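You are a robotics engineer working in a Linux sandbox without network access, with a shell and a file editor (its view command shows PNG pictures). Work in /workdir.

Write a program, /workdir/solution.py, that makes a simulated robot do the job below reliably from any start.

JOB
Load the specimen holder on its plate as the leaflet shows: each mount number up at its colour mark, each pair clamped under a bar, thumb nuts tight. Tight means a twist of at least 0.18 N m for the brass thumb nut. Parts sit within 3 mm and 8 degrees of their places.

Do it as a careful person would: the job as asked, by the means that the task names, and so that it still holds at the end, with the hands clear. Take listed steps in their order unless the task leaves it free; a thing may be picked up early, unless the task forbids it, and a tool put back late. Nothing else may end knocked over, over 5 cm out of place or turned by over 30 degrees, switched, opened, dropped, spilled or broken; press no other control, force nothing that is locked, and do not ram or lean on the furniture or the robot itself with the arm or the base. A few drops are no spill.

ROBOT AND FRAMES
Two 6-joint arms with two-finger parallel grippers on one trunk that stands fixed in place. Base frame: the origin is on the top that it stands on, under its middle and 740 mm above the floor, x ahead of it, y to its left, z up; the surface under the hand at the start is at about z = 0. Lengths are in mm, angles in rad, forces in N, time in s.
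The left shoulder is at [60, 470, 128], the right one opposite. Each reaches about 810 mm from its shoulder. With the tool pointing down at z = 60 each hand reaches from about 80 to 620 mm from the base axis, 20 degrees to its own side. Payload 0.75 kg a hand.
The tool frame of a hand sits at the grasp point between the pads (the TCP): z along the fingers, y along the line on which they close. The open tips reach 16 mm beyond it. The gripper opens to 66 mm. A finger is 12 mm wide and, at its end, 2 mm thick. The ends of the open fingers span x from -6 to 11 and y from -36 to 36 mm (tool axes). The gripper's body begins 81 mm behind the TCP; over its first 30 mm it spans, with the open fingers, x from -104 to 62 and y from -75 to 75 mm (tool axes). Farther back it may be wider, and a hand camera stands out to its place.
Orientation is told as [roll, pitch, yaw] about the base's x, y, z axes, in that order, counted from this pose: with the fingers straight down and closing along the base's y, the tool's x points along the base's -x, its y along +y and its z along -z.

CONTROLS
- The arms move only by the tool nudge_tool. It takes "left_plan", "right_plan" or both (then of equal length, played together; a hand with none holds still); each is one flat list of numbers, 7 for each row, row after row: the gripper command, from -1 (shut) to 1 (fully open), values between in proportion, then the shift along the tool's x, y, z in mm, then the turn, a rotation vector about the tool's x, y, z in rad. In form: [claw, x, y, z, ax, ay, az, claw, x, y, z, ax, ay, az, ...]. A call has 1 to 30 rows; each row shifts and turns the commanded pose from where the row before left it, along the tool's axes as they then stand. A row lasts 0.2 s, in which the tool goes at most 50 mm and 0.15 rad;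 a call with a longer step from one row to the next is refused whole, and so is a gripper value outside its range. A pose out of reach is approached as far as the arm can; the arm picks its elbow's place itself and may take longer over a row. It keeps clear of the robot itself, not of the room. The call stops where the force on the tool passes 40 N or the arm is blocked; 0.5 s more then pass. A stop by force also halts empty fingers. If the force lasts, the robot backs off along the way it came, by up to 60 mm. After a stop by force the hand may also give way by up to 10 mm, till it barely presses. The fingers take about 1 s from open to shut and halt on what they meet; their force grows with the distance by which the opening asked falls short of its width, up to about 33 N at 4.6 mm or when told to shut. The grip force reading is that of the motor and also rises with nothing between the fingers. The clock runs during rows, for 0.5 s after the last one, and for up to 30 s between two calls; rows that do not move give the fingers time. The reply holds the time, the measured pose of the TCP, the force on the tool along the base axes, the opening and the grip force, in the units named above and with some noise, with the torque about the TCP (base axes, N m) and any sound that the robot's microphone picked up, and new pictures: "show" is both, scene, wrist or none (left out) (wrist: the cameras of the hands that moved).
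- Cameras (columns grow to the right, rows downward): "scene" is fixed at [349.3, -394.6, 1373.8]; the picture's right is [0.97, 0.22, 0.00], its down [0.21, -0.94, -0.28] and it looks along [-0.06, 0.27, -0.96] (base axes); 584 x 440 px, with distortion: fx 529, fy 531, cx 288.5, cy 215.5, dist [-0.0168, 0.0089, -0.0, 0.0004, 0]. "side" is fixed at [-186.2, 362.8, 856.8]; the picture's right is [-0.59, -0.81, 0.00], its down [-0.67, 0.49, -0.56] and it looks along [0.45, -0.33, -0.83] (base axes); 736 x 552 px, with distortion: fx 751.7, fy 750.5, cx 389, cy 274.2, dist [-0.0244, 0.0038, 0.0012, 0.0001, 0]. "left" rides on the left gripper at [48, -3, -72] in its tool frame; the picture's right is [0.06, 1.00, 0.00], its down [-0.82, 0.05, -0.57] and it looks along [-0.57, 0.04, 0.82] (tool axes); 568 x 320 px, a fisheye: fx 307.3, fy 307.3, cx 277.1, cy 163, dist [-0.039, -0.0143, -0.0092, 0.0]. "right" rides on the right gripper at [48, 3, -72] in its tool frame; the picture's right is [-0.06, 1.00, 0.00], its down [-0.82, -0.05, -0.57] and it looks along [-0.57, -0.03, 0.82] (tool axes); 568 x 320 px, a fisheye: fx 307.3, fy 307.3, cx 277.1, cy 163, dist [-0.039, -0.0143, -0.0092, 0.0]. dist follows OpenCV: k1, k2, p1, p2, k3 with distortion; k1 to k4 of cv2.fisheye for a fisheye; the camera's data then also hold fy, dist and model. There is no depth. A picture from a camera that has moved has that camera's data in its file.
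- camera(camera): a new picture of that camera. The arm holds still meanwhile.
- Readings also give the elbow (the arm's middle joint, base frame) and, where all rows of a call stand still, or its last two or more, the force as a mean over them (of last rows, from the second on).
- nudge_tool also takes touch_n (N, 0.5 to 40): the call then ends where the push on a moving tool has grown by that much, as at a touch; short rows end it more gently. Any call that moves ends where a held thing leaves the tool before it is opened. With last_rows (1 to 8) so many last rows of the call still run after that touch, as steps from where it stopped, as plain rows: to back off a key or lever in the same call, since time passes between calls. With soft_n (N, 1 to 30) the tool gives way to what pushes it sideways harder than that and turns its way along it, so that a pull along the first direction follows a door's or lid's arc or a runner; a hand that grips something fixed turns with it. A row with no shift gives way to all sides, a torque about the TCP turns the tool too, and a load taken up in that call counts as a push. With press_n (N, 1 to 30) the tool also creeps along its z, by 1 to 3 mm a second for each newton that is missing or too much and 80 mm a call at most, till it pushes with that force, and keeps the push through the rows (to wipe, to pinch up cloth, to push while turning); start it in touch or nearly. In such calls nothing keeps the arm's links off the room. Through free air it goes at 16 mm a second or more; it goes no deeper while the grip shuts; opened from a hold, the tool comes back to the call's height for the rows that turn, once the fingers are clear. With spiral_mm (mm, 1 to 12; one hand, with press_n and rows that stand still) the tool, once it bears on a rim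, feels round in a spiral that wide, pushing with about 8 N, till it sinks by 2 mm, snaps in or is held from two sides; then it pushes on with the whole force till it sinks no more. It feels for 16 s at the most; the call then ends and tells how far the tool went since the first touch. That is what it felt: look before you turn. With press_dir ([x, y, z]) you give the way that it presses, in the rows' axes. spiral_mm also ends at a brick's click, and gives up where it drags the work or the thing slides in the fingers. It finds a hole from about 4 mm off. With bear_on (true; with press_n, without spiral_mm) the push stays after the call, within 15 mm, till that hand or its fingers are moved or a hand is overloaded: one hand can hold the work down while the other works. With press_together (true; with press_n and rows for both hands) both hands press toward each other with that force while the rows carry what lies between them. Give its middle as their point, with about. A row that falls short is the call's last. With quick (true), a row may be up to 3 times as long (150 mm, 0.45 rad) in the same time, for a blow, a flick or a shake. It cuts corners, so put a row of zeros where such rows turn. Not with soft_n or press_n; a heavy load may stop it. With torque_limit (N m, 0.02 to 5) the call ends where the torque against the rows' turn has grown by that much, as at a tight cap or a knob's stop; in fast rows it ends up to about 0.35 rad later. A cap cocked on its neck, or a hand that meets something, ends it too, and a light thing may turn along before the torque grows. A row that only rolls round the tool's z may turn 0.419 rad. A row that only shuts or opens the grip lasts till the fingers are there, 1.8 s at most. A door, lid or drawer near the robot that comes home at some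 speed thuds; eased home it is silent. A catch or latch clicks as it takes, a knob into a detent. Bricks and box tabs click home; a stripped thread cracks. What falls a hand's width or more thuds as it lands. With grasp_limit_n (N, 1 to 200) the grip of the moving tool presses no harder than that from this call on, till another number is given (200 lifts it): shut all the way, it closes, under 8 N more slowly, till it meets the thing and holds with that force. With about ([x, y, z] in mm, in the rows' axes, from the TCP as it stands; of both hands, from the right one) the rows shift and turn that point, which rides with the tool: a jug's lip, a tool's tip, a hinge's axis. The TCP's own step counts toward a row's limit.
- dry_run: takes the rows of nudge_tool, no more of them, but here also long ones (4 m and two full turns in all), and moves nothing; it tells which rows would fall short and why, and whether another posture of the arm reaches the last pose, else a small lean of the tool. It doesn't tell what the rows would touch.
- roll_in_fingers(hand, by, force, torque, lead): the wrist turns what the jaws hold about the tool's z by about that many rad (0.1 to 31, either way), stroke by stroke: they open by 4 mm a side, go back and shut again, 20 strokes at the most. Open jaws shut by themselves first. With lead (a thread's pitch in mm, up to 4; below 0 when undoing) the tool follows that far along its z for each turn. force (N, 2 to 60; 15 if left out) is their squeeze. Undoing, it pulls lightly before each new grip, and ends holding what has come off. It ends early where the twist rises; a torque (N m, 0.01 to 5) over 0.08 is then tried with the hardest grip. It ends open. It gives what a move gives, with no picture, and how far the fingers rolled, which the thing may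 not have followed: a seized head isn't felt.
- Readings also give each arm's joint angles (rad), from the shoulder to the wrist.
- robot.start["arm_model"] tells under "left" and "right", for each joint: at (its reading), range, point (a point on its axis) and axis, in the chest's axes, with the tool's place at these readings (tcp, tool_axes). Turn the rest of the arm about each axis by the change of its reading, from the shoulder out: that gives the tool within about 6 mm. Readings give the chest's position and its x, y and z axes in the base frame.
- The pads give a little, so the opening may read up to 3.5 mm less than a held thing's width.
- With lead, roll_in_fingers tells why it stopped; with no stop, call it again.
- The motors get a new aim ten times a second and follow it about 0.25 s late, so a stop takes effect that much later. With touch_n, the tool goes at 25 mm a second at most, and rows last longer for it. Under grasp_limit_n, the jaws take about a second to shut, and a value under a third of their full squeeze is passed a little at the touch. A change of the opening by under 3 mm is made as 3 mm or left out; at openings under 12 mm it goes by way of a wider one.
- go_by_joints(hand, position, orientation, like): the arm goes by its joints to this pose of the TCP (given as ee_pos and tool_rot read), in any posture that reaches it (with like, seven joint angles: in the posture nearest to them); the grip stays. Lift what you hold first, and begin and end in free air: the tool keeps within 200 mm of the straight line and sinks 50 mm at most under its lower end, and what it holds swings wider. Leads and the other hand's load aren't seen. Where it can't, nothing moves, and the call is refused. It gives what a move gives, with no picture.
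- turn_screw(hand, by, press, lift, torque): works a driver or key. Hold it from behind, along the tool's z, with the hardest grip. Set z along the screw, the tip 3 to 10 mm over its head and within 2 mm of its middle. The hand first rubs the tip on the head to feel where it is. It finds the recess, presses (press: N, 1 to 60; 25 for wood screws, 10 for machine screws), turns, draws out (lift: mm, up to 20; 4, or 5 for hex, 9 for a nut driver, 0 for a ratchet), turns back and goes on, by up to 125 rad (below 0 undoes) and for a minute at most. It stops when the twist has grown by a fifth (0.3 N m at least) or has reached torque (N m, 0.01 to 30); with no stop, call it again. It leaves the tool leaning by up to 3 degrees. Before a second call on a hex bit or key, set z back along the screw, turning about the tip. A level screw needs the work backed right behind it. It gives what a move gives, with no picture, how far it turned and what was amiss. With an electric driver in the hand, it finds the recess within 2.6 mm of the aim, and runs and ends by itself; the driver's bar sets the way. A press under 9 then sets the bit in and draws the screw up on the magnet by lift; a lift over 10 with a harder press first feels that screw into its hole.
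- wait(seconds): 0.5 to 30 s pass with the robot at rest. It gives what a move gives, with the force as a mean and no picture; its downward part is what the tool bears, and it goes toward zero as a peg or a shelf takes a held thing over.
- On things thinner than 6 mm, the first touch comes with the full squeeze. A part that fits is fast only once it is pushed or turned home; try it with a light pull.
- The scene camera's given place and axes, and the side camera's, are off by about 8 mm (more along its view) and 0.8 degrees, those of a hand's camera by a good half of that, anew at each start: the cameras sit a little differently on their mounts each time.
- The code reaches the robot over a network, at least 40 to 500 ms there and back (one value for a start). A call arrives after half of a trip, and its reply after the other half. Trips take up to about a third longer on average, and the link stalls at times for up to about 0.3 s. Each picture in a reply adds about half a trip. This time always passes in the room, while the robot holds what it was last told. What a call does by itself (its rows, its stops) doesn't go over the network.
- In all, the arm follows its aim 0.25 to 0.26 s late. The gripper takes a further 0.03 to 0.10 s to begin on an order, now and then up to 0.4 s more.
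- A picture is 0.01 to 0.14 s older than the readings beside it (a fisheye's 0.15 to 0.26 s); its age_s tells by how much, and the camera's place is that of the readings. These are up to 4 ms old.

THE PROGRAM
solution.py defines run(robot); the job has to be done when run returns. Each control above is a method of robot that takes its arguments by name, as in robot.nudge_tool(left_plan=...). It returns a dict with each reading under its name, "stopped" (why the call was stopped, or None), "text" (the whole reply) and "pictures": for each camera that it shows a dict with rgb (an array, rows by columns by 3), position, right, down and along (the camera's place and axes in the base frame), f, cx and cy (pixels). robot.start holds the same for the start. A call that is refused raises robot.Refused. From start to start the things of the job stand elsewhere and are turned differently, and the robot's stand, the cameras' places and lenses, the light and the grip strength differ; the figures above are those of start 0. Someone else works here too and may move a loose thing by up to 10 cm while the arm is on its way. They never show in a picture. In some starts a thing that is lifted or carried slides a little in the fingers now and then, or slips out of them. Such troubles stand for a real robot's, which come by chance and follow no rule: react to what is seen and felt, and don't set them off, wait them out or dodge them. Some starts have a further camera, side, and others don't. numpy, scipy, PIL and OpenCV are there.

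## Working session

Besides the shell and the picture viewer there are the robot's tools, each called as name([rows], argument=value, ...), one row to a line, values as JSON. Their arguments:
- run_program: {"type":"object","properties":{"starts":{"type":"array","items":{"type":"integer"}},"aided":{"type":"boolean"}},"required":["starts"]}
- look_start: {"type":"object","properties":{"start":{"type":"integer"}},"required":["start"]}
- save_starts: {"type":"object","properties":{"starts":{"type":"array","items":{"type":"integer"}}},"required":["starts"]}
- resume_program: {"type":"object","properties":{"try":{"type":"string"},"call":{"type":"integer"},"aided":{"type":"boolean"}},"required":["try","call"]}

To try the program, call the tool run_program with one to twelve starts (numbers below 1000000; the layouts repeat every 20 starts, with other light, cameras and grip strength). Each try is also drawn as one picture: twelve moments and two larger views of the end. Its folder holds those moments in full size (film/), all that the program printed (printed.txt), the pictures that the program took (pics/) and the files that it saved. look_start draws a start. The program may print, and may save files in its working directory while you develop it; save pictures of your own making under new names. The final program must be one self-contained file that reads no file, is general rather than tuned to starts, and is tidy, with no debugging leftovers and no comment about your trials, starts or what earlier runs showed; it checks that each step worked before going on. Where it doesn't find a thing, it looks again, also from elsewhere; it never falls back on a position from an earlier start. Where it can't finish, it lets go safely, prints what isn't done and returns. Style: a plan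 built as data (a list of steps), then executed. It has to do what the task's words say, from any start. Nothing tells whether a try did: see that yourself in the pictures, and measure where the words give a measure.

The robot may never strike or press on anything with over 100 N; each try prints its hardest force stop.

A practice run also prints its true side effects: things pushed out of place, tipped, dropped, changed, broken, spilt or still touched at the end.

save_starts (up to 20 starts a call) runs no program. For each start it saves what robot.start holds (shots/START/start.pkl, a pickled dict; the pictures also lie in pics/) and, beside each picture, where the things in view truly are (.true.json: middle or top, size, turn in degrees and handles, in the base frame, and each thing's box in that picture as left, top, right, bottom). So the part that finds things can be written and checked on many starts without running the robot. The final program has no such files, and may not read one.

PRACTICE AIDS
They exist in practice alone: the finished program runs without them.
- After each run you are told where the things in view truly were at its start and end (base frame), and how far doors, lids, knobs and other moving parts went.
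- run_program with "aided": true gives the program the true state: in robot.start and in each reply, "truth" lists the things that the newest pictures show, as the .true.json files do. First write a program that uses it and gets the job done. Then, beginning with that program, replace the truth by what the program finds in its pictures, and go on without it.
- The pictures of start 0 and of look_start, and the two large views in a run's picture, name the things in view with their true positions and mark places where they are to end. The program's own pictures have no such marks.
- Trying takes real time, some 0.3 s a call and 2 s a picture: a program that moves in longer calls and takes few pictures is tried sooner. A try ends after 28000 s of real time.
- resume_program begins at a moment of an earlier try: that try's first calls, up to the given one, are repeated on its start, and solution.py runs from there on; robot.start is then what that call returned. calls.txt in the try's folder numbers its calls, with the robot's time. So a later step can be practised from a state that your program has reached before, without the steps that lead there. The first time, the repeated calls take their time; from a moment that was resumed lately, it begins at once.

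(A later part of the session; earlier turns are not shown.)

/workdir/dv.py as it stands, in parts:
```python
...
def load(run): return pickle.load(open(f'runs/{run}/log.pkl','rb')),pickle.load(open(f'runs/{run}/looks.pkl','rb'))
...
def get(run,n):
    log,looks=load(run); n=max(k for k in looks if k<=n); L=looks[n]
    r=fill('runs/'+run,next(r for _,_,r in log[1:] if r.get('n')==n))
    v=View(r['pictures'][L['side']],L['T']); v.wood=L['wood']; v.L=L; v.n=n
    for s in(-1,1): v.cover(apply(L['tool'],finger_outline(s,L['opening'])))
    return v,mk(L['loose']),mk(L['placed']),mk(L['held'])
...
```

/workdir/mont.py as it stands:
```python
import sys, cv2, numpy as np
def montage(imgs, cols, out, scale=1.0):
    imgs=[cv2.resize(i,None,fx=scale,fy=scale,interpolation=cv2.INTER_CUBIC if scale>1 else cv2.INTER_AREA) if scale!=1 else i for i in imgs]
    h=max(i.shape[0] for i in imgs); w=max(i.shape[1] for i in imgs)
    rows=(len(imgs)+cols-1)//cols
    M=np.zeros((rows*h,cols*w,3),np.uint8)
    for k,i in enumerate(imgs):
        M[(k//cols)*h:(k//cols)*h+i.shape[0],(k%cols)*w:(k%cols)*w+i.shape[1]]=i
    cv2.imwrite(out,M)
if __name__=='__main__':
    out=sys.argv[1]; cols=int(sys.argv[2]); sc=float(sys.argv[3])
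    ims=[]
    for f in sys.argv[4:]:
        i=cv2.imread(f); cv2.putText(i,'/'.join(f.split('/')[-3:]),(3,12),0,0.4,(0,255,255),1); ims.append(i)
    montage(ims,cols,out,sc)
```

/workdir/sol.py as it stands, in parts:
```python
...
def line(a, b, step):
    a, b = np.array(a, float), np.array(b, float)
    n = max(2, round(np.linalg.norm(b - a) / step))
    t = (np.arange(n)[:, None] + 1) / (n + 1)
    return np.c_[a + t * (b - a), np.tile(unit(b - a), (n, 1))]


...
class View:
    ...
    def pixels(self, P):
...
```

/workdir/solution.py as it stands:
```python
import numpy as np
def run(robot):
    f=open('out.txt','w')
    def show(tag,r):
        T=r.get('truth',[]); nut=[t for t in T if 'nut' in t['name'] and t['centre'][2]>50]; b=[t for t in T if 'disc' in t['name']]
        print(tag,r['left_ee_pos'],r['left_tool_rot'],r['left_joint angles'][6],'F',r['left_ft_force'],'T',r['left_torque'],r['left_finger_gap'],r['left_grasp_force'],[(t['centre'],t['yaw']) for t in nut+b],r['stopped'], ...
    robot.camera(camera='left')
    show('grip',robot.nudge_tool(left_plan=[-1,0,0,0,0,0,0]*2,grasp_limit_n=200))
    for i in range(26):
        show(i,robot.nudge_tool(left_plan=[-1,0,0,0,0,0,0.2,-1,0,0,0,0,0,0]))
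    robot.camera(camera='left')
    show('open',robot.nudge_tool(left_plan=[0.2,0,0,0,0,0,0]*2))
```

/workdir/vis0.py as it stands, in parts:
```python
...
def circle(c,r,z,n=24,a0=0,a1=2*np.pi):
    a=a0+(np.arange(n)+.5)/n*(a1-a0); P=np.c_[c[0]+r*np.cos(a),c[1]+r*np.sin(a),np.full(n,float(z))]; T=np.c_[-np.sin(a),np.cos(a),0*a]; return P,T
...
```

```bash
cd /workdir && cat runs/016_start1/out.txt; ls runs/016_start1
```

```text
grip [278.2, 63.9, 82.2] [0.046, 0.028, 1.759] 2.794 F [-1.3, 5.3, -0.3] T [-0.08, -0.04, -0.02] 24.5 33.5 [([281.0, 65.0, 67.0], 1.0), ([320.0, 65.0, 45.0], -90.0)] None []
0 [278.0, 63.8, 82.1] [0.04, 0.035, 1.564] 2.601 F [-3.2, 4.0, -0.6] T [0.03, -0.23, 0.01] 24.5 33.5 [([281.0, 65.0, 67.0], -10.0), ([320.0, 65.0, 45.0], -90.0)] None []
1 [277.7, 63.5, 82.1] [0.035, 0.042, 1.358] 2.393 F [-2.3, 3.3, 0.4] T [-0.04, -0.25, 0.03] 24.5 32.9 [([281.0, 65.0, 67.0], -21.0), ([320.0, 64.0, 45.0], -90.0)] None []
2 [277.5, 63.3, 82.2] [0.026, 0.047, 1.167] 2.204 F [-2.4, 3.4, 0.8] T [-0.06, 0.01, -0.01] 24.5 33.3 [([281.0, 64.0, 67.0], -32.0), ([320.0, 64.0, 45.0], -90.0)] None []
3 [277.3, 63.2, 82.1] [0.016, 0.05, 0.956] 1.995 F [-2.1, 3.7, 1.8] T [0.06, -0.04, 0.07] 24.5 32.9 [([281.0, 64.0, 67.0], -44.0), ([320.0, 64.0, 45.0], -90.0)] None []
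4 [277.3, 63.2, 82.1] [0.005, 0.053, 0.769] 1.808 F [-2.0, 3.2, 1.0] T [-0.03, 0.0, 0.06] 24.5 33.1 [([281.0, 64.0, 67.0], -55.0), ([320.0, 64.0, 45.0], -90.0)] None []
5 [277.2, 63.4, 82.1] [-0.005, 0.052, 0.558] 1.597 F [-3.0, 5.4, 1.4] T [-0.1, -0.17, 0.02] 24.5 33.2 [([281.0, 64.0, 67.0], -67.0), ([320.0, 64.0, 45.0], -90.0)] None []
6 [277.1, 63.6, 82.0] [-0.014, 0.051, 0.359] 1.398 F [-3.3, 4.7, 1.9] T [-0.1, -0.11, 0.02] 24.5 32.9 [([281.0, 64.0, 67.0], -78.0), ([320.0, 64.0, 45.0], -90.0)] None []
7 [276.9, 63.7, 82.0] [-0.023, 0.049, 0.161] 1.199 F [-4.0, 6.1, 0.8] T [-0.17, -0.13, 0.02] 24.5 32.9 [([281.0, 64.0, 67.0], -90.0), ([320.0, 64.0, 45.0], -90.0)] None []
8 [276.9, 63.9, 81.9] [-0.03, 0.044, -0.04] 0.998 F [-3.8, 6.7, 4.6] T [-0.09, -0.03, 0.04] 24.5 32.4 [([281.0, 64.0, 67.0], -101.0), ([320.0, 64.0, 45.0], -90.0)] None []
9 [277.0, 64.2, 81.9] [-0.038, 0.036, -0.241] 0.798 F [-3.8, 6.9, 2.3] T [-0.02, -0.1, 0.03] 24.5 32.7 [([281.0, 64.0, 67.0], -113.0), ([320.0, 64.0, 45.0], -90.0)] None []
10 [277.2, 64.3, 82.1] [-0.044, 0.028, -0.438] 0.6 F [-2.6, 5.1, 4.6] T [0.11, 0.07, 0.04] 24.5 33.2 [([281.0, 64.0, 67.0], -124.0), ([320.0, 64.0, 45.0], -90.0)] None []
11 [277.4, 64.6, 82.0] [-0.047, 0.019, -0.639] 0.398 F [-2.8, 6.8, 2.0] T [-0.08, -0.01, 0.03] 24.5 33.2 [([281.0, 64.0, 67.0], -135.0), ([320.0, 64.0, 45.0], -90.0)] None []
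12 [277.7, 64.7, 81.9] [-0.05, 0.011, -0.836] 0.201 F [-3.1, 6.0, 4.1] T [0.1, 0.14, 0.06] 24.3 33.3 [([281.0, 64.0, 67.0], -146.0), ([320.0, 64.0, 45.0], -90.0)] None []
13 [277.9, 65.1, 81.8] [-0.051, 0.0, -1.037] 0.0 F [-3.3, 7.5, 2.0] T [0.06, -0.05, 0.04] 24.5 33.0 [([281.0, 64.0, 67.0], -158.0), ([320.0, 64.0, 45.0], -90.0)] None []
14 [278.2, 65.1, 81.7] [-0.049, -0.01, -1.232] -0.195 F [-2.3, 5.2, 4.5] T [0.2, 0.1, 0.03] 24.5 33.1 [([281.0, 64.0, 67.0], -169.0), ([320.0, 64.0, 45.0], -90.0)] None []
15 [278.4, 65.2, 81.7] [-0.045, -0.021, -1.44] -0.403 F [-3.1, 5.9, 1.1] T [0.19, -0.27, -0.01] 24.3 32.7 [([281.0, 64.0, 67.0], 179.0), ([320.0, 64.0, 45.0], -90.0)] None []
16 [278.6, 65.2, 81.5] [-0.04, -0.03, -1.637] -0.602 F [-3.3, 6.3, 2.1] T [0.1, -0.31, -0.01] 24.3 33.2 [([281.0, 64.0, 67.0], 168.0), ([320.0, 64.0, 45.0], -90.0)] None []
17 [278.9, 65.1, 81.4] [-0.033, -0.037, -1.84] -0.805 F [-3.2, 7.0, 1.1] T [0.05, -0.24, 0.01] 24.5 32.7 [([281.0, 64.0, 67.0], 157.0), ([320.0, 64.0, 45.0], -90.0)] None []
18 [279.1, 65.0, 81.4] [-0.024, -0.044, -2.038] -1.004 F [-2.0, 3.9, 2.7] T [0.04, -0.16, 0.05] 24.5 33.0 [([281.0, 64.0, 67.0], 145.0), ([320.0, 64.0, 45.0], -90.0)] None []
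19 [279.4, 64.8, 81.6] [-0.016, -0.049, -2.236] -1.203 F [-1.6, 4.0, 2.6] T [0.01, -0.19, 0.03] 24.5 33.0 [([281.0, 64.0, 66.0], 134.0), ([320.0, 64.0, 45.0], -90.0)] None []
20 [279.6, 64.7, 81.6] [-0.005, -0.051, -2.432] -1.396 F [-1.0, 3.2, 1.0] T [-0.08, -0.06, 0.06] 24.5 33.1 [([281.0, 64.0, 66.0], 123.0), ([320.0, 64.0, 45.0], -90.0)] None []
21 [279.5, 64.3, 81.5] [0.007, -0.052, -2.628] -1.593 F [-0.9, 2.9, 1.8] T [0.11, 0.04, 0.17] 24.5 32.1 [([281.0, 64.0, 66.0], 113.0), ([320.0, 64.0, 45.0], -90.0)] None []
22 [279.6, 64.0, 81.4] [0.016, -0.049, -2.815] -1.78 F [-2.4, 4.7, 0.0] T [-0.07, -0.1, 0.18] 24.5 33.4 [([281.0, 64.0, 66.0], 105.0), ([320.0, 64.0, 45.0], -90.0)] None []
23 [279.6, 64.1, 81.4] [0.024, -0.047, -3.009] -1.974 F [-2.3, 4.4, -1.5] T [-0.16, -0.06, 0.26] 24.5 33.0 [([281.0, 64.0, 66.0], 97.0), ([320.0, 64.0, 45.0], -90.0)] None []
24 [280.1, 64.0, 81.4] [0.035, -0.04, 3.075] -2.175 F [-2.0, 3.1, -0.6] T [-0.18, -0.05, 0.25] 24.5 33.3 [([281.0, 64.0, 66.0], 91.0), ([320.0, 64.0, 45.0], -90.0)] None []
25 [280.9, 63.7, 81.5] [0.045, -0.028, 2.866] -2.386 F [-0.8, 1.3, 0.3] T [0.02, -0.03, 0.13] 24.7 33.4 [([281.0, 64.0, 66.0], 91.0), ([320.0, 64.0, 45.0], -90.0)] None []
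open [280.1, 63.1, 81.4] [0.045, -0.028, 2.843] -2.405 F [-0.6, 1.9, 0.1] T [-0.01, 0.02, 0.02] 39.6 0.0 [([281.0, 64.0, 66.0], 91.0), ([320.0, 64.0, 45.0], -90.0)] None []
calls.txt
film
film.png
out.txt
pics
printed.txt
solution.py
```

```bash
cd /workdir && cat > exp/n2.py <<'E'
import numpy as np
def run(robot):
    f=open('out.txt','w'); S={'c':2.794}
    def show(tag,r):
        T=r.get('truth',[]); nut=[t for t in T if 'nut' in t['name'] and t['centre'][2]>50]; b=[t for t in T if 'disc' in t['name']]
        print(tag,r['left_ee_pos'],r['left_joint angles'][6],'lag %.3f'%(r['left_joint angles'][6]-S['c']),'F',r['left_ft_force'],'T',r['left_torque'][2],r['left_finger_gap'],r['left_grasp_force'],[(t['centre'],t['yaw']) for t in nut],r['stopped'] or '',[l for l in r['text'].split('\n') if 'sound' in l or 'heard' in l or 'roll' in l],file=f,flush=True)
    def roll(a,n=1,g=-1,**k):
        S['c']-=a
        r=robot.nudge_tool(left_plan=[g,0,0,0,0,0,a/n]*n,**k); show('roll %.2f'%a,r); return r
    robot.camera(camera='left')
    show('grip',robot.nudge_tool(left_plan=[-1,0,0,0,0,0,0]*2,grasp_limit_n=200))
    roll(3.9,12)
    for i in range(24): roll(0.05)
    show('open',robot.nudge_tool(left_plan=[0.2,0,0,0,0,0,0]*2))
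    roll(-2,6,0.2)
    r=robot.roll_in_fingers(hand='left',by=2,force=40,torque=0.2,lead=1.0); show('builtin',r); print(r['text'],file=f)
    r=robot.roll_in_fingers(hand='left',by=2,force=60,torque=0.5,lead=1.0); show('builtin',r); print(r['text'],file=f)
E
cp exp/n2.py solution.py; grep -h "gripped" runs/0*/out.txt | awk '{print $NF}' | sort -n | sed -n '1p;$p'; for d in runs/0*; do echo $d $(grep -h "gripped" $d/out.txt 2>/dev/null | head -2 | awk '{print $NF}'); done | awk 'NF>1'
```

```text
12.2
33.7
runs/008_start0 32.8 33.1
runs/009_start1 33.3 33.3
runs/015_start0 33.4 33.2
runs/015_start1 33.0 32.6
```

resume_program(try="015_start1", call=268, aided=true)

```text
start 1: the program ran to its end; ended at 606 s after 31 calls; force stops 0; side effects: none; picture: runs/017_start1/film.png
truly, at the start (base frame, mm): six-place holder disc middle [320.0, 260.0, 41.0], turned -90.0 degrees; red bolt section mount middle [301.0, -57.0, 23.0], turned -46.0 degrees; red bolt section mount middle [363.0, -214.0, 23.0], turned 38.0 degrees; mount clamp bar middle [265.0, 400.0, 25.0], turned -90.0 degrees; green bolt section mount middle [360.0, -135.0, 23.0], turned -90.0 degrees; green bolt section mount middle [251.0, -192.0, 23.0], turned 7.0 degrees; mount clamp bar middle [320.0, 400.0, 25.0], turned -90.0 degrees; black bolt section mount middle [366.0, -86.0, 23.0], turned -108.0 degrees; black bolt section mount middle [270.0, -135.0, 23.0], turned -90.0 degrees; mount clamp bar middle [375.0, 400.0, 25.0], turned -90.0 degrees; brass thumb nut middle [260.0, -265.0, 20.0], turned -90.0 degrees; brass thumb nut middle [337.0, -284.0, 20.0], turned -55.0 degrees; brass thumb nut middle [426.0, -271.0, 20.0], turned 126.0 degrees; orange cloth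 middle [279.0, -432.0, 22.0], its own corners [[346.0, -405.0, 17.0], [326.0, -517.0, 22.0], [333.0, -461.0, 52.0], [242.0, -346.0, 1.0]], 22% lying open
truly, at the end (base frame, mm): six-place holder disc middle [321.0, 64.0, 45.0], turned -90.0 degrees; red bolt section mount middle [281.0, 87.0, 38.0], turned -48.0 degrees; red bolt section mount middle [281.0, 42.0, 38.0], turned 52.0 degrees; mount clamp bar middle [281.0, 64.0, 54.0], turned -90.0 degrees; green bolt section mount middle [320.0, 19.0, 38.0], turned -140.0 degrees; green bolt section mount middle [359.0, 41.0, 38.0], turned 10.0 degrees; mount clamp bar middle [340.0, 30.0, 54.0], turned 29.0 degrees; black bolt section mount middle [359.0, 86.0, 38.0], turned -107.0 degrees; mount clamp bar middle [340.0, 98.0, 54.0], turned -30.0 degrees; brass thumb nut middle [282.0, 64.0, 66.0], turned 90.0 degrees; brass thumb nut middle [337.0, -284.0, 20.0], turned -55.0 degrees; brass thumb nut middle [426.0, -271.0, 20.0], turned 126.0 degrees; loading plate middle [320.0, 64.0, 26.0], turned -90.0 degrees; specimen holder work board middle [310.0, 65.0, 10.0], turned -90.0 degrees; specimen holder leaflet middle [545.0, 65.0, 133.0], turned -90.0 degrees; orange cloth middle [279.0, -432.0, 22.0], its own corners [[346.0, -405.0, 17.0], [326.0, -517.0, 22.0], [333.0, -461.0, 52.0], [242.0, -346.0, 1.0]], 22% lying open
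```

```bash
cd /workdir && cat runs/017_start1/out.txt
```

```text
grip [278.2, 63.9, 82.2] 2.794 lag 0.000 F [-1.3, 5.3, -0.3] T -0.02 24.5 33.5 [([281.0, 65.0, 67.0], 1.0)]  []
roll 3.90 [279.0, 65.0, 81.6] -1.098 lag 0.008 F [-1.8, 4.9, -0.5] T -0.02 24.5 32.8 [([281.0, 64.0, 67.0], 139.0)]  []
roll 0.05 [279.1, 64.9, 81.6] -1.145 lag 0.011 F [-2.6, 5.4, 0.6] T 0.01 24.5 33.0 [([281.0, 64.0, 66.0], 136.0)]  []
roll 0.05 [279.1, 64.9, 81.6] -1.19 lag 0.016 F [-2.6, 5.4, 0.0] T -0.01 24.5 33.3 [([281.0, 64.0, 66.0], 134.0)]  []
roll 0.05 [279.2, 64.8, 81.6] -1.244 lag 0.012 F [-2.2, 5.0, 0.1] T 0.1 24.5 32.9 [([281.0, 64.0, 66.0], 131.0)]  []
roll 0.05 [279.2, 64.8, 81.6] -1.29 lag 0.016 F [-1.6, 4.2, 0.1] T 0.07 24.5 33.1 [([281.0, 64.0, 66.0], 128.0)]  []
roll 0.05 [279.3, 64.7, 81.6] -1.344 lag 0.012 F [-2.0, 4.7, -0.3] T 0.11 24.5 33.4 [([281.0, 64.0, 66.0], 125.0)]  []
roll 0.05 [279.4, 64.7, 81.6] -1.389 lag 0.017 F [-1.5, 3.7, 2.2] T 0.05 24.5 33.3 [([281.0, 64.0, 66.0], 122.0)]  []
roll 0.05 [279.4, 64.6, 81.6] -1.436 lag 0.020 F [-2.0, 2.9, 2.4] T 0.1 24.5 33.0 [([281.0, 64.0, 66.0], 120.0)]  []
roll 0.05 [279.5, 64.6, 81.6] -1.485 lag 0.021 F [-1.0, 4.8, 1.7] T 0.09 24.5 32.8 [([281.0, 64.0, 66.0], 117.0)]  []
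roll 0.05 [279.5, 64.5, 81.6] -1.536 lag 0.020 F [-1.5, 3.4, 3.5] T 0.1 24.5 33.1 [([281.0, 64.0, 66.0], 114.0)]  []
roll 0.05 [279.5, 64.6, 81.5] -1.581 lag 0.025 F [-1.6, 2.6, 3.0] T 0.13 24.5 32.8 [([281.0, 64.0, 66.0], 112.0)]  []
roll 0.05 [279.3, 64.4, 81.5] -1.635 lag 0.021 F [-2.4, 3.0, 2.1] T 0.09 24.5 33.5 [([281.0, 64.0, 66.0], 111.0)]  []
roll 0.05 [279.2, 64.3, 81.5] -1.684 lag 0.022 F [-1.6, 3.0, 2.0] T 0.15 24.5 33.8 [([281.0, 64.0, 66.0], 110.0)]  []
roll 0.05 [279.1, 64.2, 81.5] -1.73 lag 0.026 F [-0.7, 3.4, 1.9] T 0.14 24.5 33.4 [([281.0, 64.0, 66.0], 108.0)]  []
roll 0.05 [279.1, 64.1, 81.4] -1.777 lag 0.029 F [-1.9, 3.8, 1.9] T 0.17 24.5 33.5 [([281.0, 64.0, 66.0], 106.0)]  []
roll 0.05 [279.1, 64.1, 81.4] -1.826 lag 0.030 F [-1.7, 3.9, 1.7] T 0.2 24.5 32.7 [([281.0, 64.0, 66.0], 103.0)]  []
roll 0.05 [279.1, 64.1, 81.4] -1.873 lag 0.033 F [-3.4, 4.5, -0.2] T 0.19 24.5 33.0 [([281.0, 64.0, 66.0], 101.0)]  []
roll 0.05 [279.1, 64.0, 81.4] -1.92 lag 0.036 F [-3.1, 4.6, 0.9] T 0.24 24.5 33.1 [([281.0, 64.0, 66.0], 99.0)]  []
roll 0.05 [279.2, 64.0, 81.4] -1.974 lag 0.032 F [-1.2, 1.0, 1.6] T 0.29 24.5 32.8 [([281.0, 64.0, 66.0], 97.0)]  []
roll 0.05 [279.3, 64.0, 81.4] -2.019 lag 0.037 F [0.4, 1.1, 2.2] T 0.33 24.5 32.6 [([281.0, 64.0, 66.0], 96.0)]  []
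roll 0.05 [279.4, 64.0, 81.4] -2.065 lag 0.041 F [-0.4, 1.1, -0.3] T 0.34 24.5 32.7 [([281.0, 64.0, 66.0], 94.0)]  []
roll 0.05 [279.5, 64.2, 81.4] -2.119 lag 0.037 F [-0.5, 1.4, -0.2] T 0.29 24.3 33.0 [([281.0, 64.0, 66.0], 93.0)]  []
roll 0.05 [279.7, 64.2, 81.4] -2.169 lag 0.037 F [1.1, -0.7, 0.8] T 0.29 24.7 33.1 [([281.0, 64.0, 66.0], 92.0)]  []
roll 0.05 [279.7, 64.1, 81.4] -2.229 lag 0.027 F [-0.2, 1.2, 0.5] T 0.23 24.7 32.7 [([281.0, 64.0, 66.0], 92.0)]  []
roll 0.05 [279.8, 64.1, 81.4] -2.281 lag 0.025 F [-0.4, 0.3, 0.1] T 0.16 24.7 33.0 [([281.0, 64.0, 66.0], 92.0)]  []
open [279.8, 64.0, 81.4] -2.302 lag 0.004 F [-1.6, 3.0, -0.6] T 0.01 39.6 0.1 [([281.0, 64.0, 66.0], 92.0)]  []
roll -2.00 [279.0, 62.8, 81.3] -0.309 lag -0.003 F [-1.4, 2.0, -0.7] T 0.03 39.6 0.1 [([281.0, 64.0, 66.0], 92.0)]  []
builtin [278.7, 62.5, 81.5] -0.513 lag -0.207 F [-0.3, 1.6, -0.1] T 0.01 38.5 0.1 [([281.0, 64.0, 66.0], 91.0)] the twist at the wrist rose to the torque asked for ['fingers rolled: 0.122']
clock: 597.4
left_ee_pos: [278.7, 62.5, 81.5]
left_tool_rot: [-0.038, -0.033, -1.55]
left_ft_force: [-0.3, 1.6, -0.1]
left_mean force: [-0.43, 1.07, -0.52]
left_torque: [-0.07, 0.0, 0.01]
left_finger_gap: 38.5
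left_grasp_force: 0.1
left_joint angles: [1.058, 0.419, 0.0, 1.48, 0.052, 1.232, -0.513]
left_elbow: [147.0, 316.1, 377.9]
right_ee_pos: [76.1, -270.2, 220.0]
right_tool_rot: [0.032, 0.002, 0.049]
right_ft_force: [0.0, 0.0, 0.7]
right_mean force: [0.03, -0.02, -0.13]
right_torque: [-0.01, 0.0, 0.02]
right_finger_gap: 38.3
right_grasp_force: 0.1
right_joint angles: [1.484, -0.55, 0.0, 2.103, 0.007, 1.555, 1.435]
right_elbow: [50.9, -575.0, 414.9]
chest position: [-0.0, -0.1, 128.0]
chest axes: [[1.0, 0.0, 0.0], [0.0, 1.0, 0.0], [0.0, 0.0, 1.0]]
fingers rolled: 0.122
strokes: 2
stopped: the twist at the wrist rose to the torque asked for
builtin [275.3, 65.6, 79.6] -2.505 lag -2.199 F [1.9, -3.0, 0.0] T 0.03 38.9 0.1 [([282.0, 64.0, 66.0], 90.0)]  ['fingers rolled: 2.007']
clock: 605.9
left_ee_pos: [275.3, 65.6, 79.6]
left_tool_rot: [0.04, -0.028, 2.735]
left_ft_force: [1.9, -3.0, 0.0]
left_mean force: [2.21, -3.68, -0.13]
left_torque: [-0.01, 0.02, 0.03]
left_finger_gap: 38.9
left_grasp_force: 0.1
left_joint angles: [1.061, 0.412, 0.0, 1.499, 0.052, 1.227, -2.505]
left_elbow: [144.9, 317.9, 378.9]
right_ee_pos: [76.1, -270.2, 220.0]
right_tool_rot: [0.032, 0.002, 0.049]
right_ft_force: [-0.7, 0.7, 0.4]
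right_mean force: [-0.03, 0.03, 0.12]
right_torque: [0.0, 0.02, 0.03]
right_finger_gap: 38.3
right_grasp_force: 0.0
right_joint angles: [1.484, -0.55, 0.0, 2.103, 0.007, 1.555, 1.435]
right_elbow: [50.9, -575.0, 414.9]
chest position: [-0.0, -0.1, 128.0]
chest axes: [[1.0, 0.0, 0.0], [0.0, 1.0, 0.0], [0.0, 0.0, 1.0]]
fingers rolled: 2.007
strokes: 2
```

```bash
cd /workdir && cat > exp/n3.py <<'E'
import numpy as np
def run(robot):
    f=open('out.txt','w')
    def show(tag,r):
        T=r.get('truth',[]); nut=[t for t in T if 'nut' in t['name'] and t['centre'][2]>50 or 'disc' in t['name']]
        print(tag,r['clock'],r['left_ee_pos'],r['left_tool_rot'],r['left_joint angles'],'F',r['left_ft_force'],'T',r['left_torque'][2],r['left_finger_gap'],r['left_grasp_force'],[(t['centre'],t['yaw']) for t in nut],r['stopped'] or '',r['text'].split('chest axes')[1].split('\n')[1:],[k for k in r if not k.startswith(('left','right'))],file=f,flush=True)
    robot.camera(camera='left')
    show('0',robot.nudge_tool(left_plan=[-1,0,0,0,0,0,0]))
    for i in range(6):
        r=robot.roll_in_fingers(hand='left',by=10,force=15,torque=0.24,lead=1.0); show('builtin',r)
        if r['stopped']: break
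    show('still',robot.nudge_tool(left_plan=[0.2,0,0,0,0,0,0]*2))
    show('up',robot.nudge_tool(left_plan=[0.2,0,0,-10,0,0,0]*3+[0.2,0,0,0,0,0,0]))
E
cp exp/n3.py solution.py
```

```text
(no output)
```

resume_program(try="015_start1", call=250, aided=true)

```text
start 1: the program ran to its end; ended at 691 s after 8 calls; force stops 0; side effects: none; picture: runs/018_start1/film.png
truly, at the start (base frame, mm): six-place holder disc middle [320.0, 260.0, 41.0], turned -90.0 degrees; red bolt section mount middle [301.0, -57.0, 23.0], turned -46.0 degrees; red bolt section mount middle [363.0, -214.0, 23.0], turned 38.0 degrees; mount clamp bar middle [265.0, 400.0, 25.0], turned -90.0 degrees; green bolt section mount middle [360.0, -135.0, 23.0], turned -90.0 degrees; green bolt section mount middle [251.0, -192.0, 23.0], turned 7.0 degrees; mount clamp bar middle [320.0, 400.0, 25.0], turned -90.0 degrees; black bolt section mount middle [366.0, -86.0, 23.0], turned -108.0 degrees; black bolt section mount middle [270.0, -135.0, 23.0], turned -90.0 degrees; mount clamp bar middle [375.0, 400.0, 25.0], turned -90.0 degrees; brass thumb nut middle [260.0, -265.0, 20.0], turned -90.0 degrees; brass thumb nut middle [337.0, -284.0, 20.0], turned -55.0 degrees; brass thumb nut middle [426.0, -271.0, 20.0], turned 126.0 degrees; orange cloth middle [279.0, -432.0, 22.0], its own corners [[346.0, -405.0, 17.0], [326.0, -517.0, 22.0], [333.0, -461.0, 52.0], [242.0, -346.0, 1.0]], 22% lying open
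truly, at the end (base frame, mm): six-place holder disc middle [320.0, 64.0, 45.0], turned -90.0 degrees; red bolt section mount middle [281.0, 87.0, 38.0], turned -47.0 degrees; red bolt section mount middle [281.0, 42.0, 38.0], turned 53.0 degrees; mount clamp bar middle [281.0, 64.0, 54.0], turned -89.0 degrees; green bolt section mount middle [321.0, 19.0, 38.0], turned -139.0 degrees; green bolt section mount middle [359.0, 42.0, 38.0], turned 11.0 degrees; mount clamp bar middle [340.0, 31.0, 54.0], turned 30.0 degrees; black bolt section mount middle [359.0, 87.0, 38.0], turned -107.0 degrees; black bolt section mount middle [320.0, 109.0, 38.0], turned 152.0 degrees; mount clamp bar middle [339.0, 99.0, 54.0], turned -29.0 degrees; brass thumb nut middle [281.0, 64.0, 66.0], turned 99.0 degrees; brass thumb nut middle [337.0, -284.0, 20.0], turned -55.0 degrees; brass thumb nut middle [426.0, -271.0, 20.0], turned 126.0 degrees; loading plate middle [320.0, 64.0, 26.0], turned -90.0 degrees; specimen holder work board middle [310.0, 65.0, 10.0], turned -90.0 degrees; specimen holder leaflet middle [545.0, 65.0, 133.0], turned -90.0 degrees
```

```bash
cd /workdir && cat runs/018_start1/out.txt
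```

```text
0 500.9 [276.9, 65.4, 85.5] [0.023, -0.026, 2.436] [1.066, 0.421, 0.0, 1.463, 0.031, 1.274, -2.791] F [0.6, 1.0, 6.0] T 0.01 24.8 32.9 [([320.0, 64.0, 45.0], -90.0), ([281.0, 64.0, 72.0], 157.0)]  [] ['stopped', 'text', 'clock', 'chest position', 'chest axes', 'truth', 'pictures']
builtin 560.7 [277.5, 66.3, 78.9] [-0.035, 0.028, -1.25] [1.065, 0.438, 0.0, 1.457, 0.03, 1.279, -0.194] F [1.4, -3.4, -0.7] T -0.04 59.0 0.1 [([320.0, 65.0, 45.0], -91.0), ([281.0, 65.0, 70.0], -47.0)]  ['fingers rolled: 10.001', 'strokes: 5'] ['stopped', 'text', 'clock', 'chest position', 'chest axes', 'fingers rolled', 'strokes', 'truth', 'pictures']
builtin 603.0 [277.4, 65.2, 78.2] [-0.038, 0.002, -1.787] [1.065, 0.436, 0.0, 1.463, 0.028, 1.271, -0.731] F [0.6, -0.7, 0.3] T 0.01 39.1 0.0 [([320.0, 65.0, 45.0], -90.0), ([281.0, 65.0, 68.0], 102.0)]  ['fingers rolled: 10.001', 'strokes: 5'] ['stopped', 'text', 'clock', 'chest position', 'chest axes', 'fingers rolled', 'strokes', 'truth', 'pictures']
builtin 643.7 [278.1, 66.9, 77.8] [-0.04, -0.017, -2.33] [1.063, 0.438, 0.0, 1.463, 0.03, 1.274, -1.278] F [-1.2, 2.2, -0.6] T 0.04 39.2 0.1 [([320.0, 65.0, 45.0], -91.0), ([281.0, 66.0, 67.0], -110.0)]  ['fingers rolled: 10.001', 'strokes: 5'] ['stopped', 'text', 'clock', 'chest position', 'chest axes', 'fingers rolled', 'strokes', 'truth', 'pictures']
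builtin 688.4 [277.4, 59.6, 83.4] [-0.051, 0.012, -1.765] [1.07, 0.457, 0.0, 1.412, 0.031, 1.316, -0.705] F [-0.2, -0.1, -0.2] T 0.03 59.8 0.0 [([320.0, 64.0, 45.0], -90.0), ([281.0, 64.0, 66.0], 99.0)] the twist at the wrist rose to the torque asked for ['fingers rolled: 6.65', 'strokes: 4', 'stopped: the twist at the wrist rose to the torque asked for'] ['stopped', 'text', 'clock', 'chest position', 'chest axes', 'fingers rolled', 'strokes', 'truth', 'pictures']
still 689.7 [277.4, 59.8, 83.5] [-0.051, 0.012, -1.767] [1.07, 0.457, 0.0, 1.412, 0.031, 1.316, -0.705] F [-1.6, 2.2, -0.6] T 0.01 39.8 0.0 [([320.0, 64.0, 45.0], -90.0), ([281.0, 64.0, 66.0], 99.0)]  [] ['stopped', 'text', 'clock', 'chest position', 'chest axes', 'truth', 'pictures']
up 691.2 [276.7, 60.4, 102.2] [-0.066, 0.03, -1.768] [1.07, 0.454, 0.0, 1.354, 0.031, 1.4, -0.705] F [-1.0, -0.1, -2.2] T -0.01 39.8 0.0 [([320.0, 64.0, 45.0], -90.0), ([281.0, 64.0, 66.0], 99.0)]  [] ['stopped', 'text', 'clock', 'chest position', 'chest axes', 'truth', 'pictures']
```

```bash
cd /workdir && cat u1.py | head -40; python - <<'E'
from dv import *
for run in ('015_start0','015_start1'):
    L=load(run)[1]
    print(run,[(n,l['side'][0],np.round(l['T'][:3,3]).astype(int).tolist()) for n,l in L.items() if l['T'][1,3]>100 and n>50])
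E
grep -h "placed" runs/015_start*/out.txt | cut -c1-170
```

```text
from sol import *
import pickle, time, json, glob
from mont import montage
np.set_printoptions(precision=2,suppress=True,linewidth=200)
def draw(v,E,s=1,im=None,col=(0,255,255)):
    if im is None: im=cv2.resize(v.rgb[...,::-1],None,fx=s,fy=s,interpolation=cv2.INTER_CUBIC)
    for u in v.pixels(E[:,:3]): cv2.circle(im,(int((u[0]+.5)*s*4-2),int((u[1]+.5)*s*4-2)),3,col,-1,cv2.LINE_AA,2)
    return im
def given(p): return from_axes(p['position'],[p['right'],p['down'],p['along']])
if __name__=='__main__':
  ims=[]
  for i in range(20):
    s=pickle.load(open(f'shots/{i}/start.pkl','rb'))
    for cam in('scene','side'):
        p=s['pictures'][cam]; t=time.time()
        G=given(p); v=View(p,shifted(G,[-320,0,0]))
        search_camera(v,[BOARD],[lambda T,x=x,y=y,a=a:flat((x,y,0),a*DEG)@T for x in(-60,60) for y in range(-240,241,120) for a in range(-12,13,3)],44)
        search_camera(v,[BOARD],[lambda T,z=z,a=a:flat((0,0,z),a*DEG)@T for z in(-30,0,30) for a in (-1.5,0,1.5)],10)
        m=locate_camera(v,[BOARD],[],spread(60,3))
        B=G@inv(v.T)
        print(i,cam,m.hits,m.tried,B[:3,3],rotvec(B[:3,:3])/DEG,round(time.time()-t,2))
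        if cam=='scene' and i<6: ims.append(draw(v,edges_in(v,[BOARD])))
  montage(ims,3,'v/m.png')
015_start0 [(59, 'l', [7, 301, 228]), (61, 'l', [6, 211, 228]), (63, 'l', [7, 112, 232]), (68, 'l', [-41, 202, 146]), (204, 'l', [-63, 387, 139]), (206, 'l', [-7, 387, 140]), (214, 'l', [46, 387, 141]), (229, 'l', [-60, 362, 150]), (241, 'l', [5, 300, 229]), (244, 'l', [-60, 388, 141]), (249, 'l', [-117, 125, 124]), (254, 'l', [-114, 124, 131]), (266, 'l', [5, 300, 229]), (268, 'l', [4, 209, 230]), (270, 'l', [8, 111, 228])]
015_start1 [(168, 'l', [-64, 391, 151]), (186, 'l', [-9, 391, 148]), (206, 'l', [47, 391, 149])]
[83 186]  placed disc onto the pins 318 0.92 [-0.06  0.01  0.9 ] [-0.06 -0.   -0.19] ('true', array([ 0.,  0., 45.]), -90.0, 0)
[103 223]  placed red mount 1 into its pocket 53 0.87 [0.5  0.63 0.13] [-1.4   1.42 -1.74] ('true', array([-38.,  23.,  38.]), 49.0, 0)
[121 247]  placed red mount 2 into its pocket 51 0.91 [ 0.47  0.23 -0.99] [-0.51  1.23  0.4 ] ('true', array([-39., -22.,  38.]), -54.0, 0)
[143 281]  placed green mount 1 into its pocket 48 0.85 [ 0.43  0.88 -0.65] [0.05 2.01 0.1 ] ('true', array([  0., -44.,  38.]), -88.0, 0)
[161 307]  placed green mount 2 into its pocket 48 0.78 [-0.6  -0.21  0.7 ] [ 0.03 -1.28 -0.22] ('true', array([ 39., -22.,  38.]), 0.0, 0)
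[181 339]  placed black mount 1 into its pocket 44 0.77 [0.15 0.19 0.57] [ 0.46 -0.04 -0.1 ] ('true', array([40., 23., 38.]), -16.0, 0)
[201 372]  placed black mount 2 into its pocket 42 0.78 [-0.46  0.02 -0.05] [1.49 2.15 0.05] ('true', array([ 0., 45., 38.]), 56.0, 0)
[227 426]  placed bar over the red pair 66 0.75 [ 0.1  -0.27  0.9 ] [ 2.69  0.13 -0.02] ('true', array([-39.,   0.,  54.]), -90.0, 0)
[54 135]  placed disc onto the pins 340 0.96 [ 0.69 -0.29  0.21] [-0.28  0.13 -0.16] ('true', array([ 0.,  0., 45.]), -90.0, 0)
[71 161]  placed red mount 1 into its pocket 45 0.88 [ 0.13 -0.57 -0.13] [1.16 0.76 0.  ] ('true', array([-38.,  22.,  38.]), -47.0, 0)
[90 195]  placed red mount 2 into its pocket 44 0.87 [ 0.29 -0.91  0.16] [ 0.48  0.28 -0.09] ('true', array([-39., -24.,  38.]), 53.0, 0)
[110 225]  placed green mount 1 into its pocket 42 0.8 [-0.44  0.2   0.45] [ 1.72  2.26 -0.14] ('true', array([  0., -46.,  38.]), -142.0, 0)
[128 255]  placed green mount 2 into its pocket 31 0.85 [-0.44 -0.5   0.32] [ 0.18 -0.04  0.19] ('true', array([ 39., -23.,  38.]), 12.0, 0)
[147 290]  placed black mount 1 into its pocket 37 0.84 [-0.49 -0.35  0.05] [1.29 0.9  0.08] ('true', array([39., 21., 38.]), -108.0, 0)
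[166 334]  placed black mount 2 into its pocket 32 0.97 [-0.34 -1.02  3.11] [ 0.45 -0.12 -0.  ] ('true', array([ 0., 44., 38.]), 151.0, 0)
[184 366]  placed bar over the red pair 71 0.78 [ 0.6  -0.98 -0.62] [1.87 1.95 0.15] ('true', array([-38.,  -1.,  54.]), -90.0, 0)
[203 400]  placed bar over the green pair 64 0.8 [ 1.06 -0.05 -2.24] [-0.41 -0.12  0.03] ('true', array([ 20., -35.,  54.]), 30.0, 0)
[220 432]  placed bar over the black pair 64 0.75 [ 0.87 -0.22 -1.65] [-0.2   0.53  0.66] ('true', array([20., 33., 54.]), -29.0, 0)
```

```bash
cd /workdir && cat > ortho.py <<'E'
from dv import *
def ortho(v,x0,x1,y0,y1,z,s=4):
    x,y=np.meshgrid(np.arange(x1,x0,-1/s),np.arange(y1,y0,-1/s),indexing='ij')
    u=v.pixels(np.dstack([x,y,x*0+z])).astype(np.float32)
    im=cv2.remap(v.rgb[...,::-1].copy(),u,None,cv2.INTER_CUBIC)
    for X_ in range(int(np.ceil(x0/20))*20,x1,20):
        r=int((x1-X_)*s); cv2.line(im,(0,r),(8,r),(0,255,255)); cv2.putText(im,str(X_),(10,r+4),0,.35,(0,255,255))
        for Y_ in range(int(np.ceil(y0/20))*20,y1,20): cv2.circle(im,(int((y1-Y_)*s),r),1,(0,255,255),-1)
    for Y_ in range(int(np.ceil(y0/20))*20,y1,20):
        c=int((y1-Y_)*s); cv2.putText(im,str(Y_),(c-10,12),0,.35,(0,255,255))
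    return im
if __name__=='__main__':
    a=ortho(get('015_start0',266)[0],-100,100,180,390,20)
    b=ortho(get('015_start0',268)[0],-100,100,60,270,20)
    montage([a,b],2,'v/m.png')
E
python ortho.py
```

```text
(no output)
```

View /workdir/v/m.png

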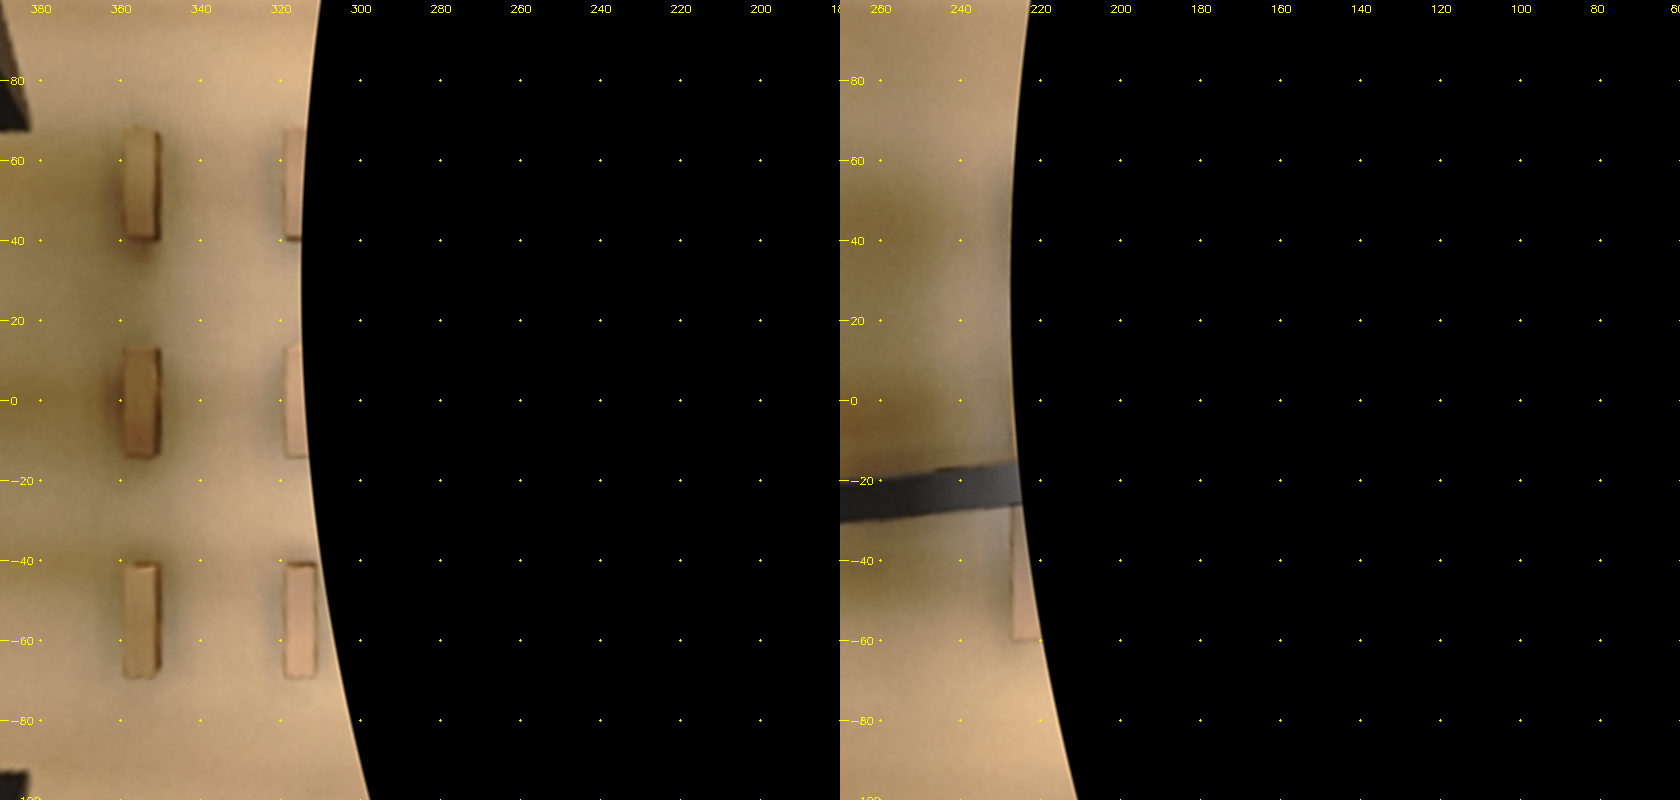

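```bash
cd /workdir && python - <<'E'
from ortho import *
a=ortho(get('015_start0',270)[0],-100,100,120,270,20,3)
L=load('015_start0')[1]
print([(n,l['side'][0],np.round(l['T'][:3,3]).astype(int).tolist()) for n,l in L.items() if n<50])
ns=[n for n in L if n<50]
b=ortho(get('015_start0',ns[0])[0],-110,110,-110,110,18,3)
c=ortho(get('015_start0',ns[1])[0],-110,110,-110,110,18,3)
montage([a,b,c],3,'v/m.png')
E
```

```text
[(4, 'l', [-152, 57, 280]), (7, 'l', [-43, 160, 251]), (9, 'l', [-161, 137, 169]), (11, 'l', [-49, 24, 234]), (13, 'l', [6, 108, 242]), (15, 'l', [4, 206, 244]), (17, 'l', [6, 297, 236]), (19, 'l', [-143, 366, 193]), (23, 'r', [-153, -52, 278]), (26, 'r', [-42, -160, 250]), (28, 'r', [-160, -137, 165]), (30, 'r', [-51, -26, 229]), (32, 'r', [6, -106, 239]), (34, 'r', [2, -211, 237]), (36, 'r', [4, -296, 238]), (38, 'r', [-139, -363, 186]), (41, 'l', [-43, 258, 144])]
```

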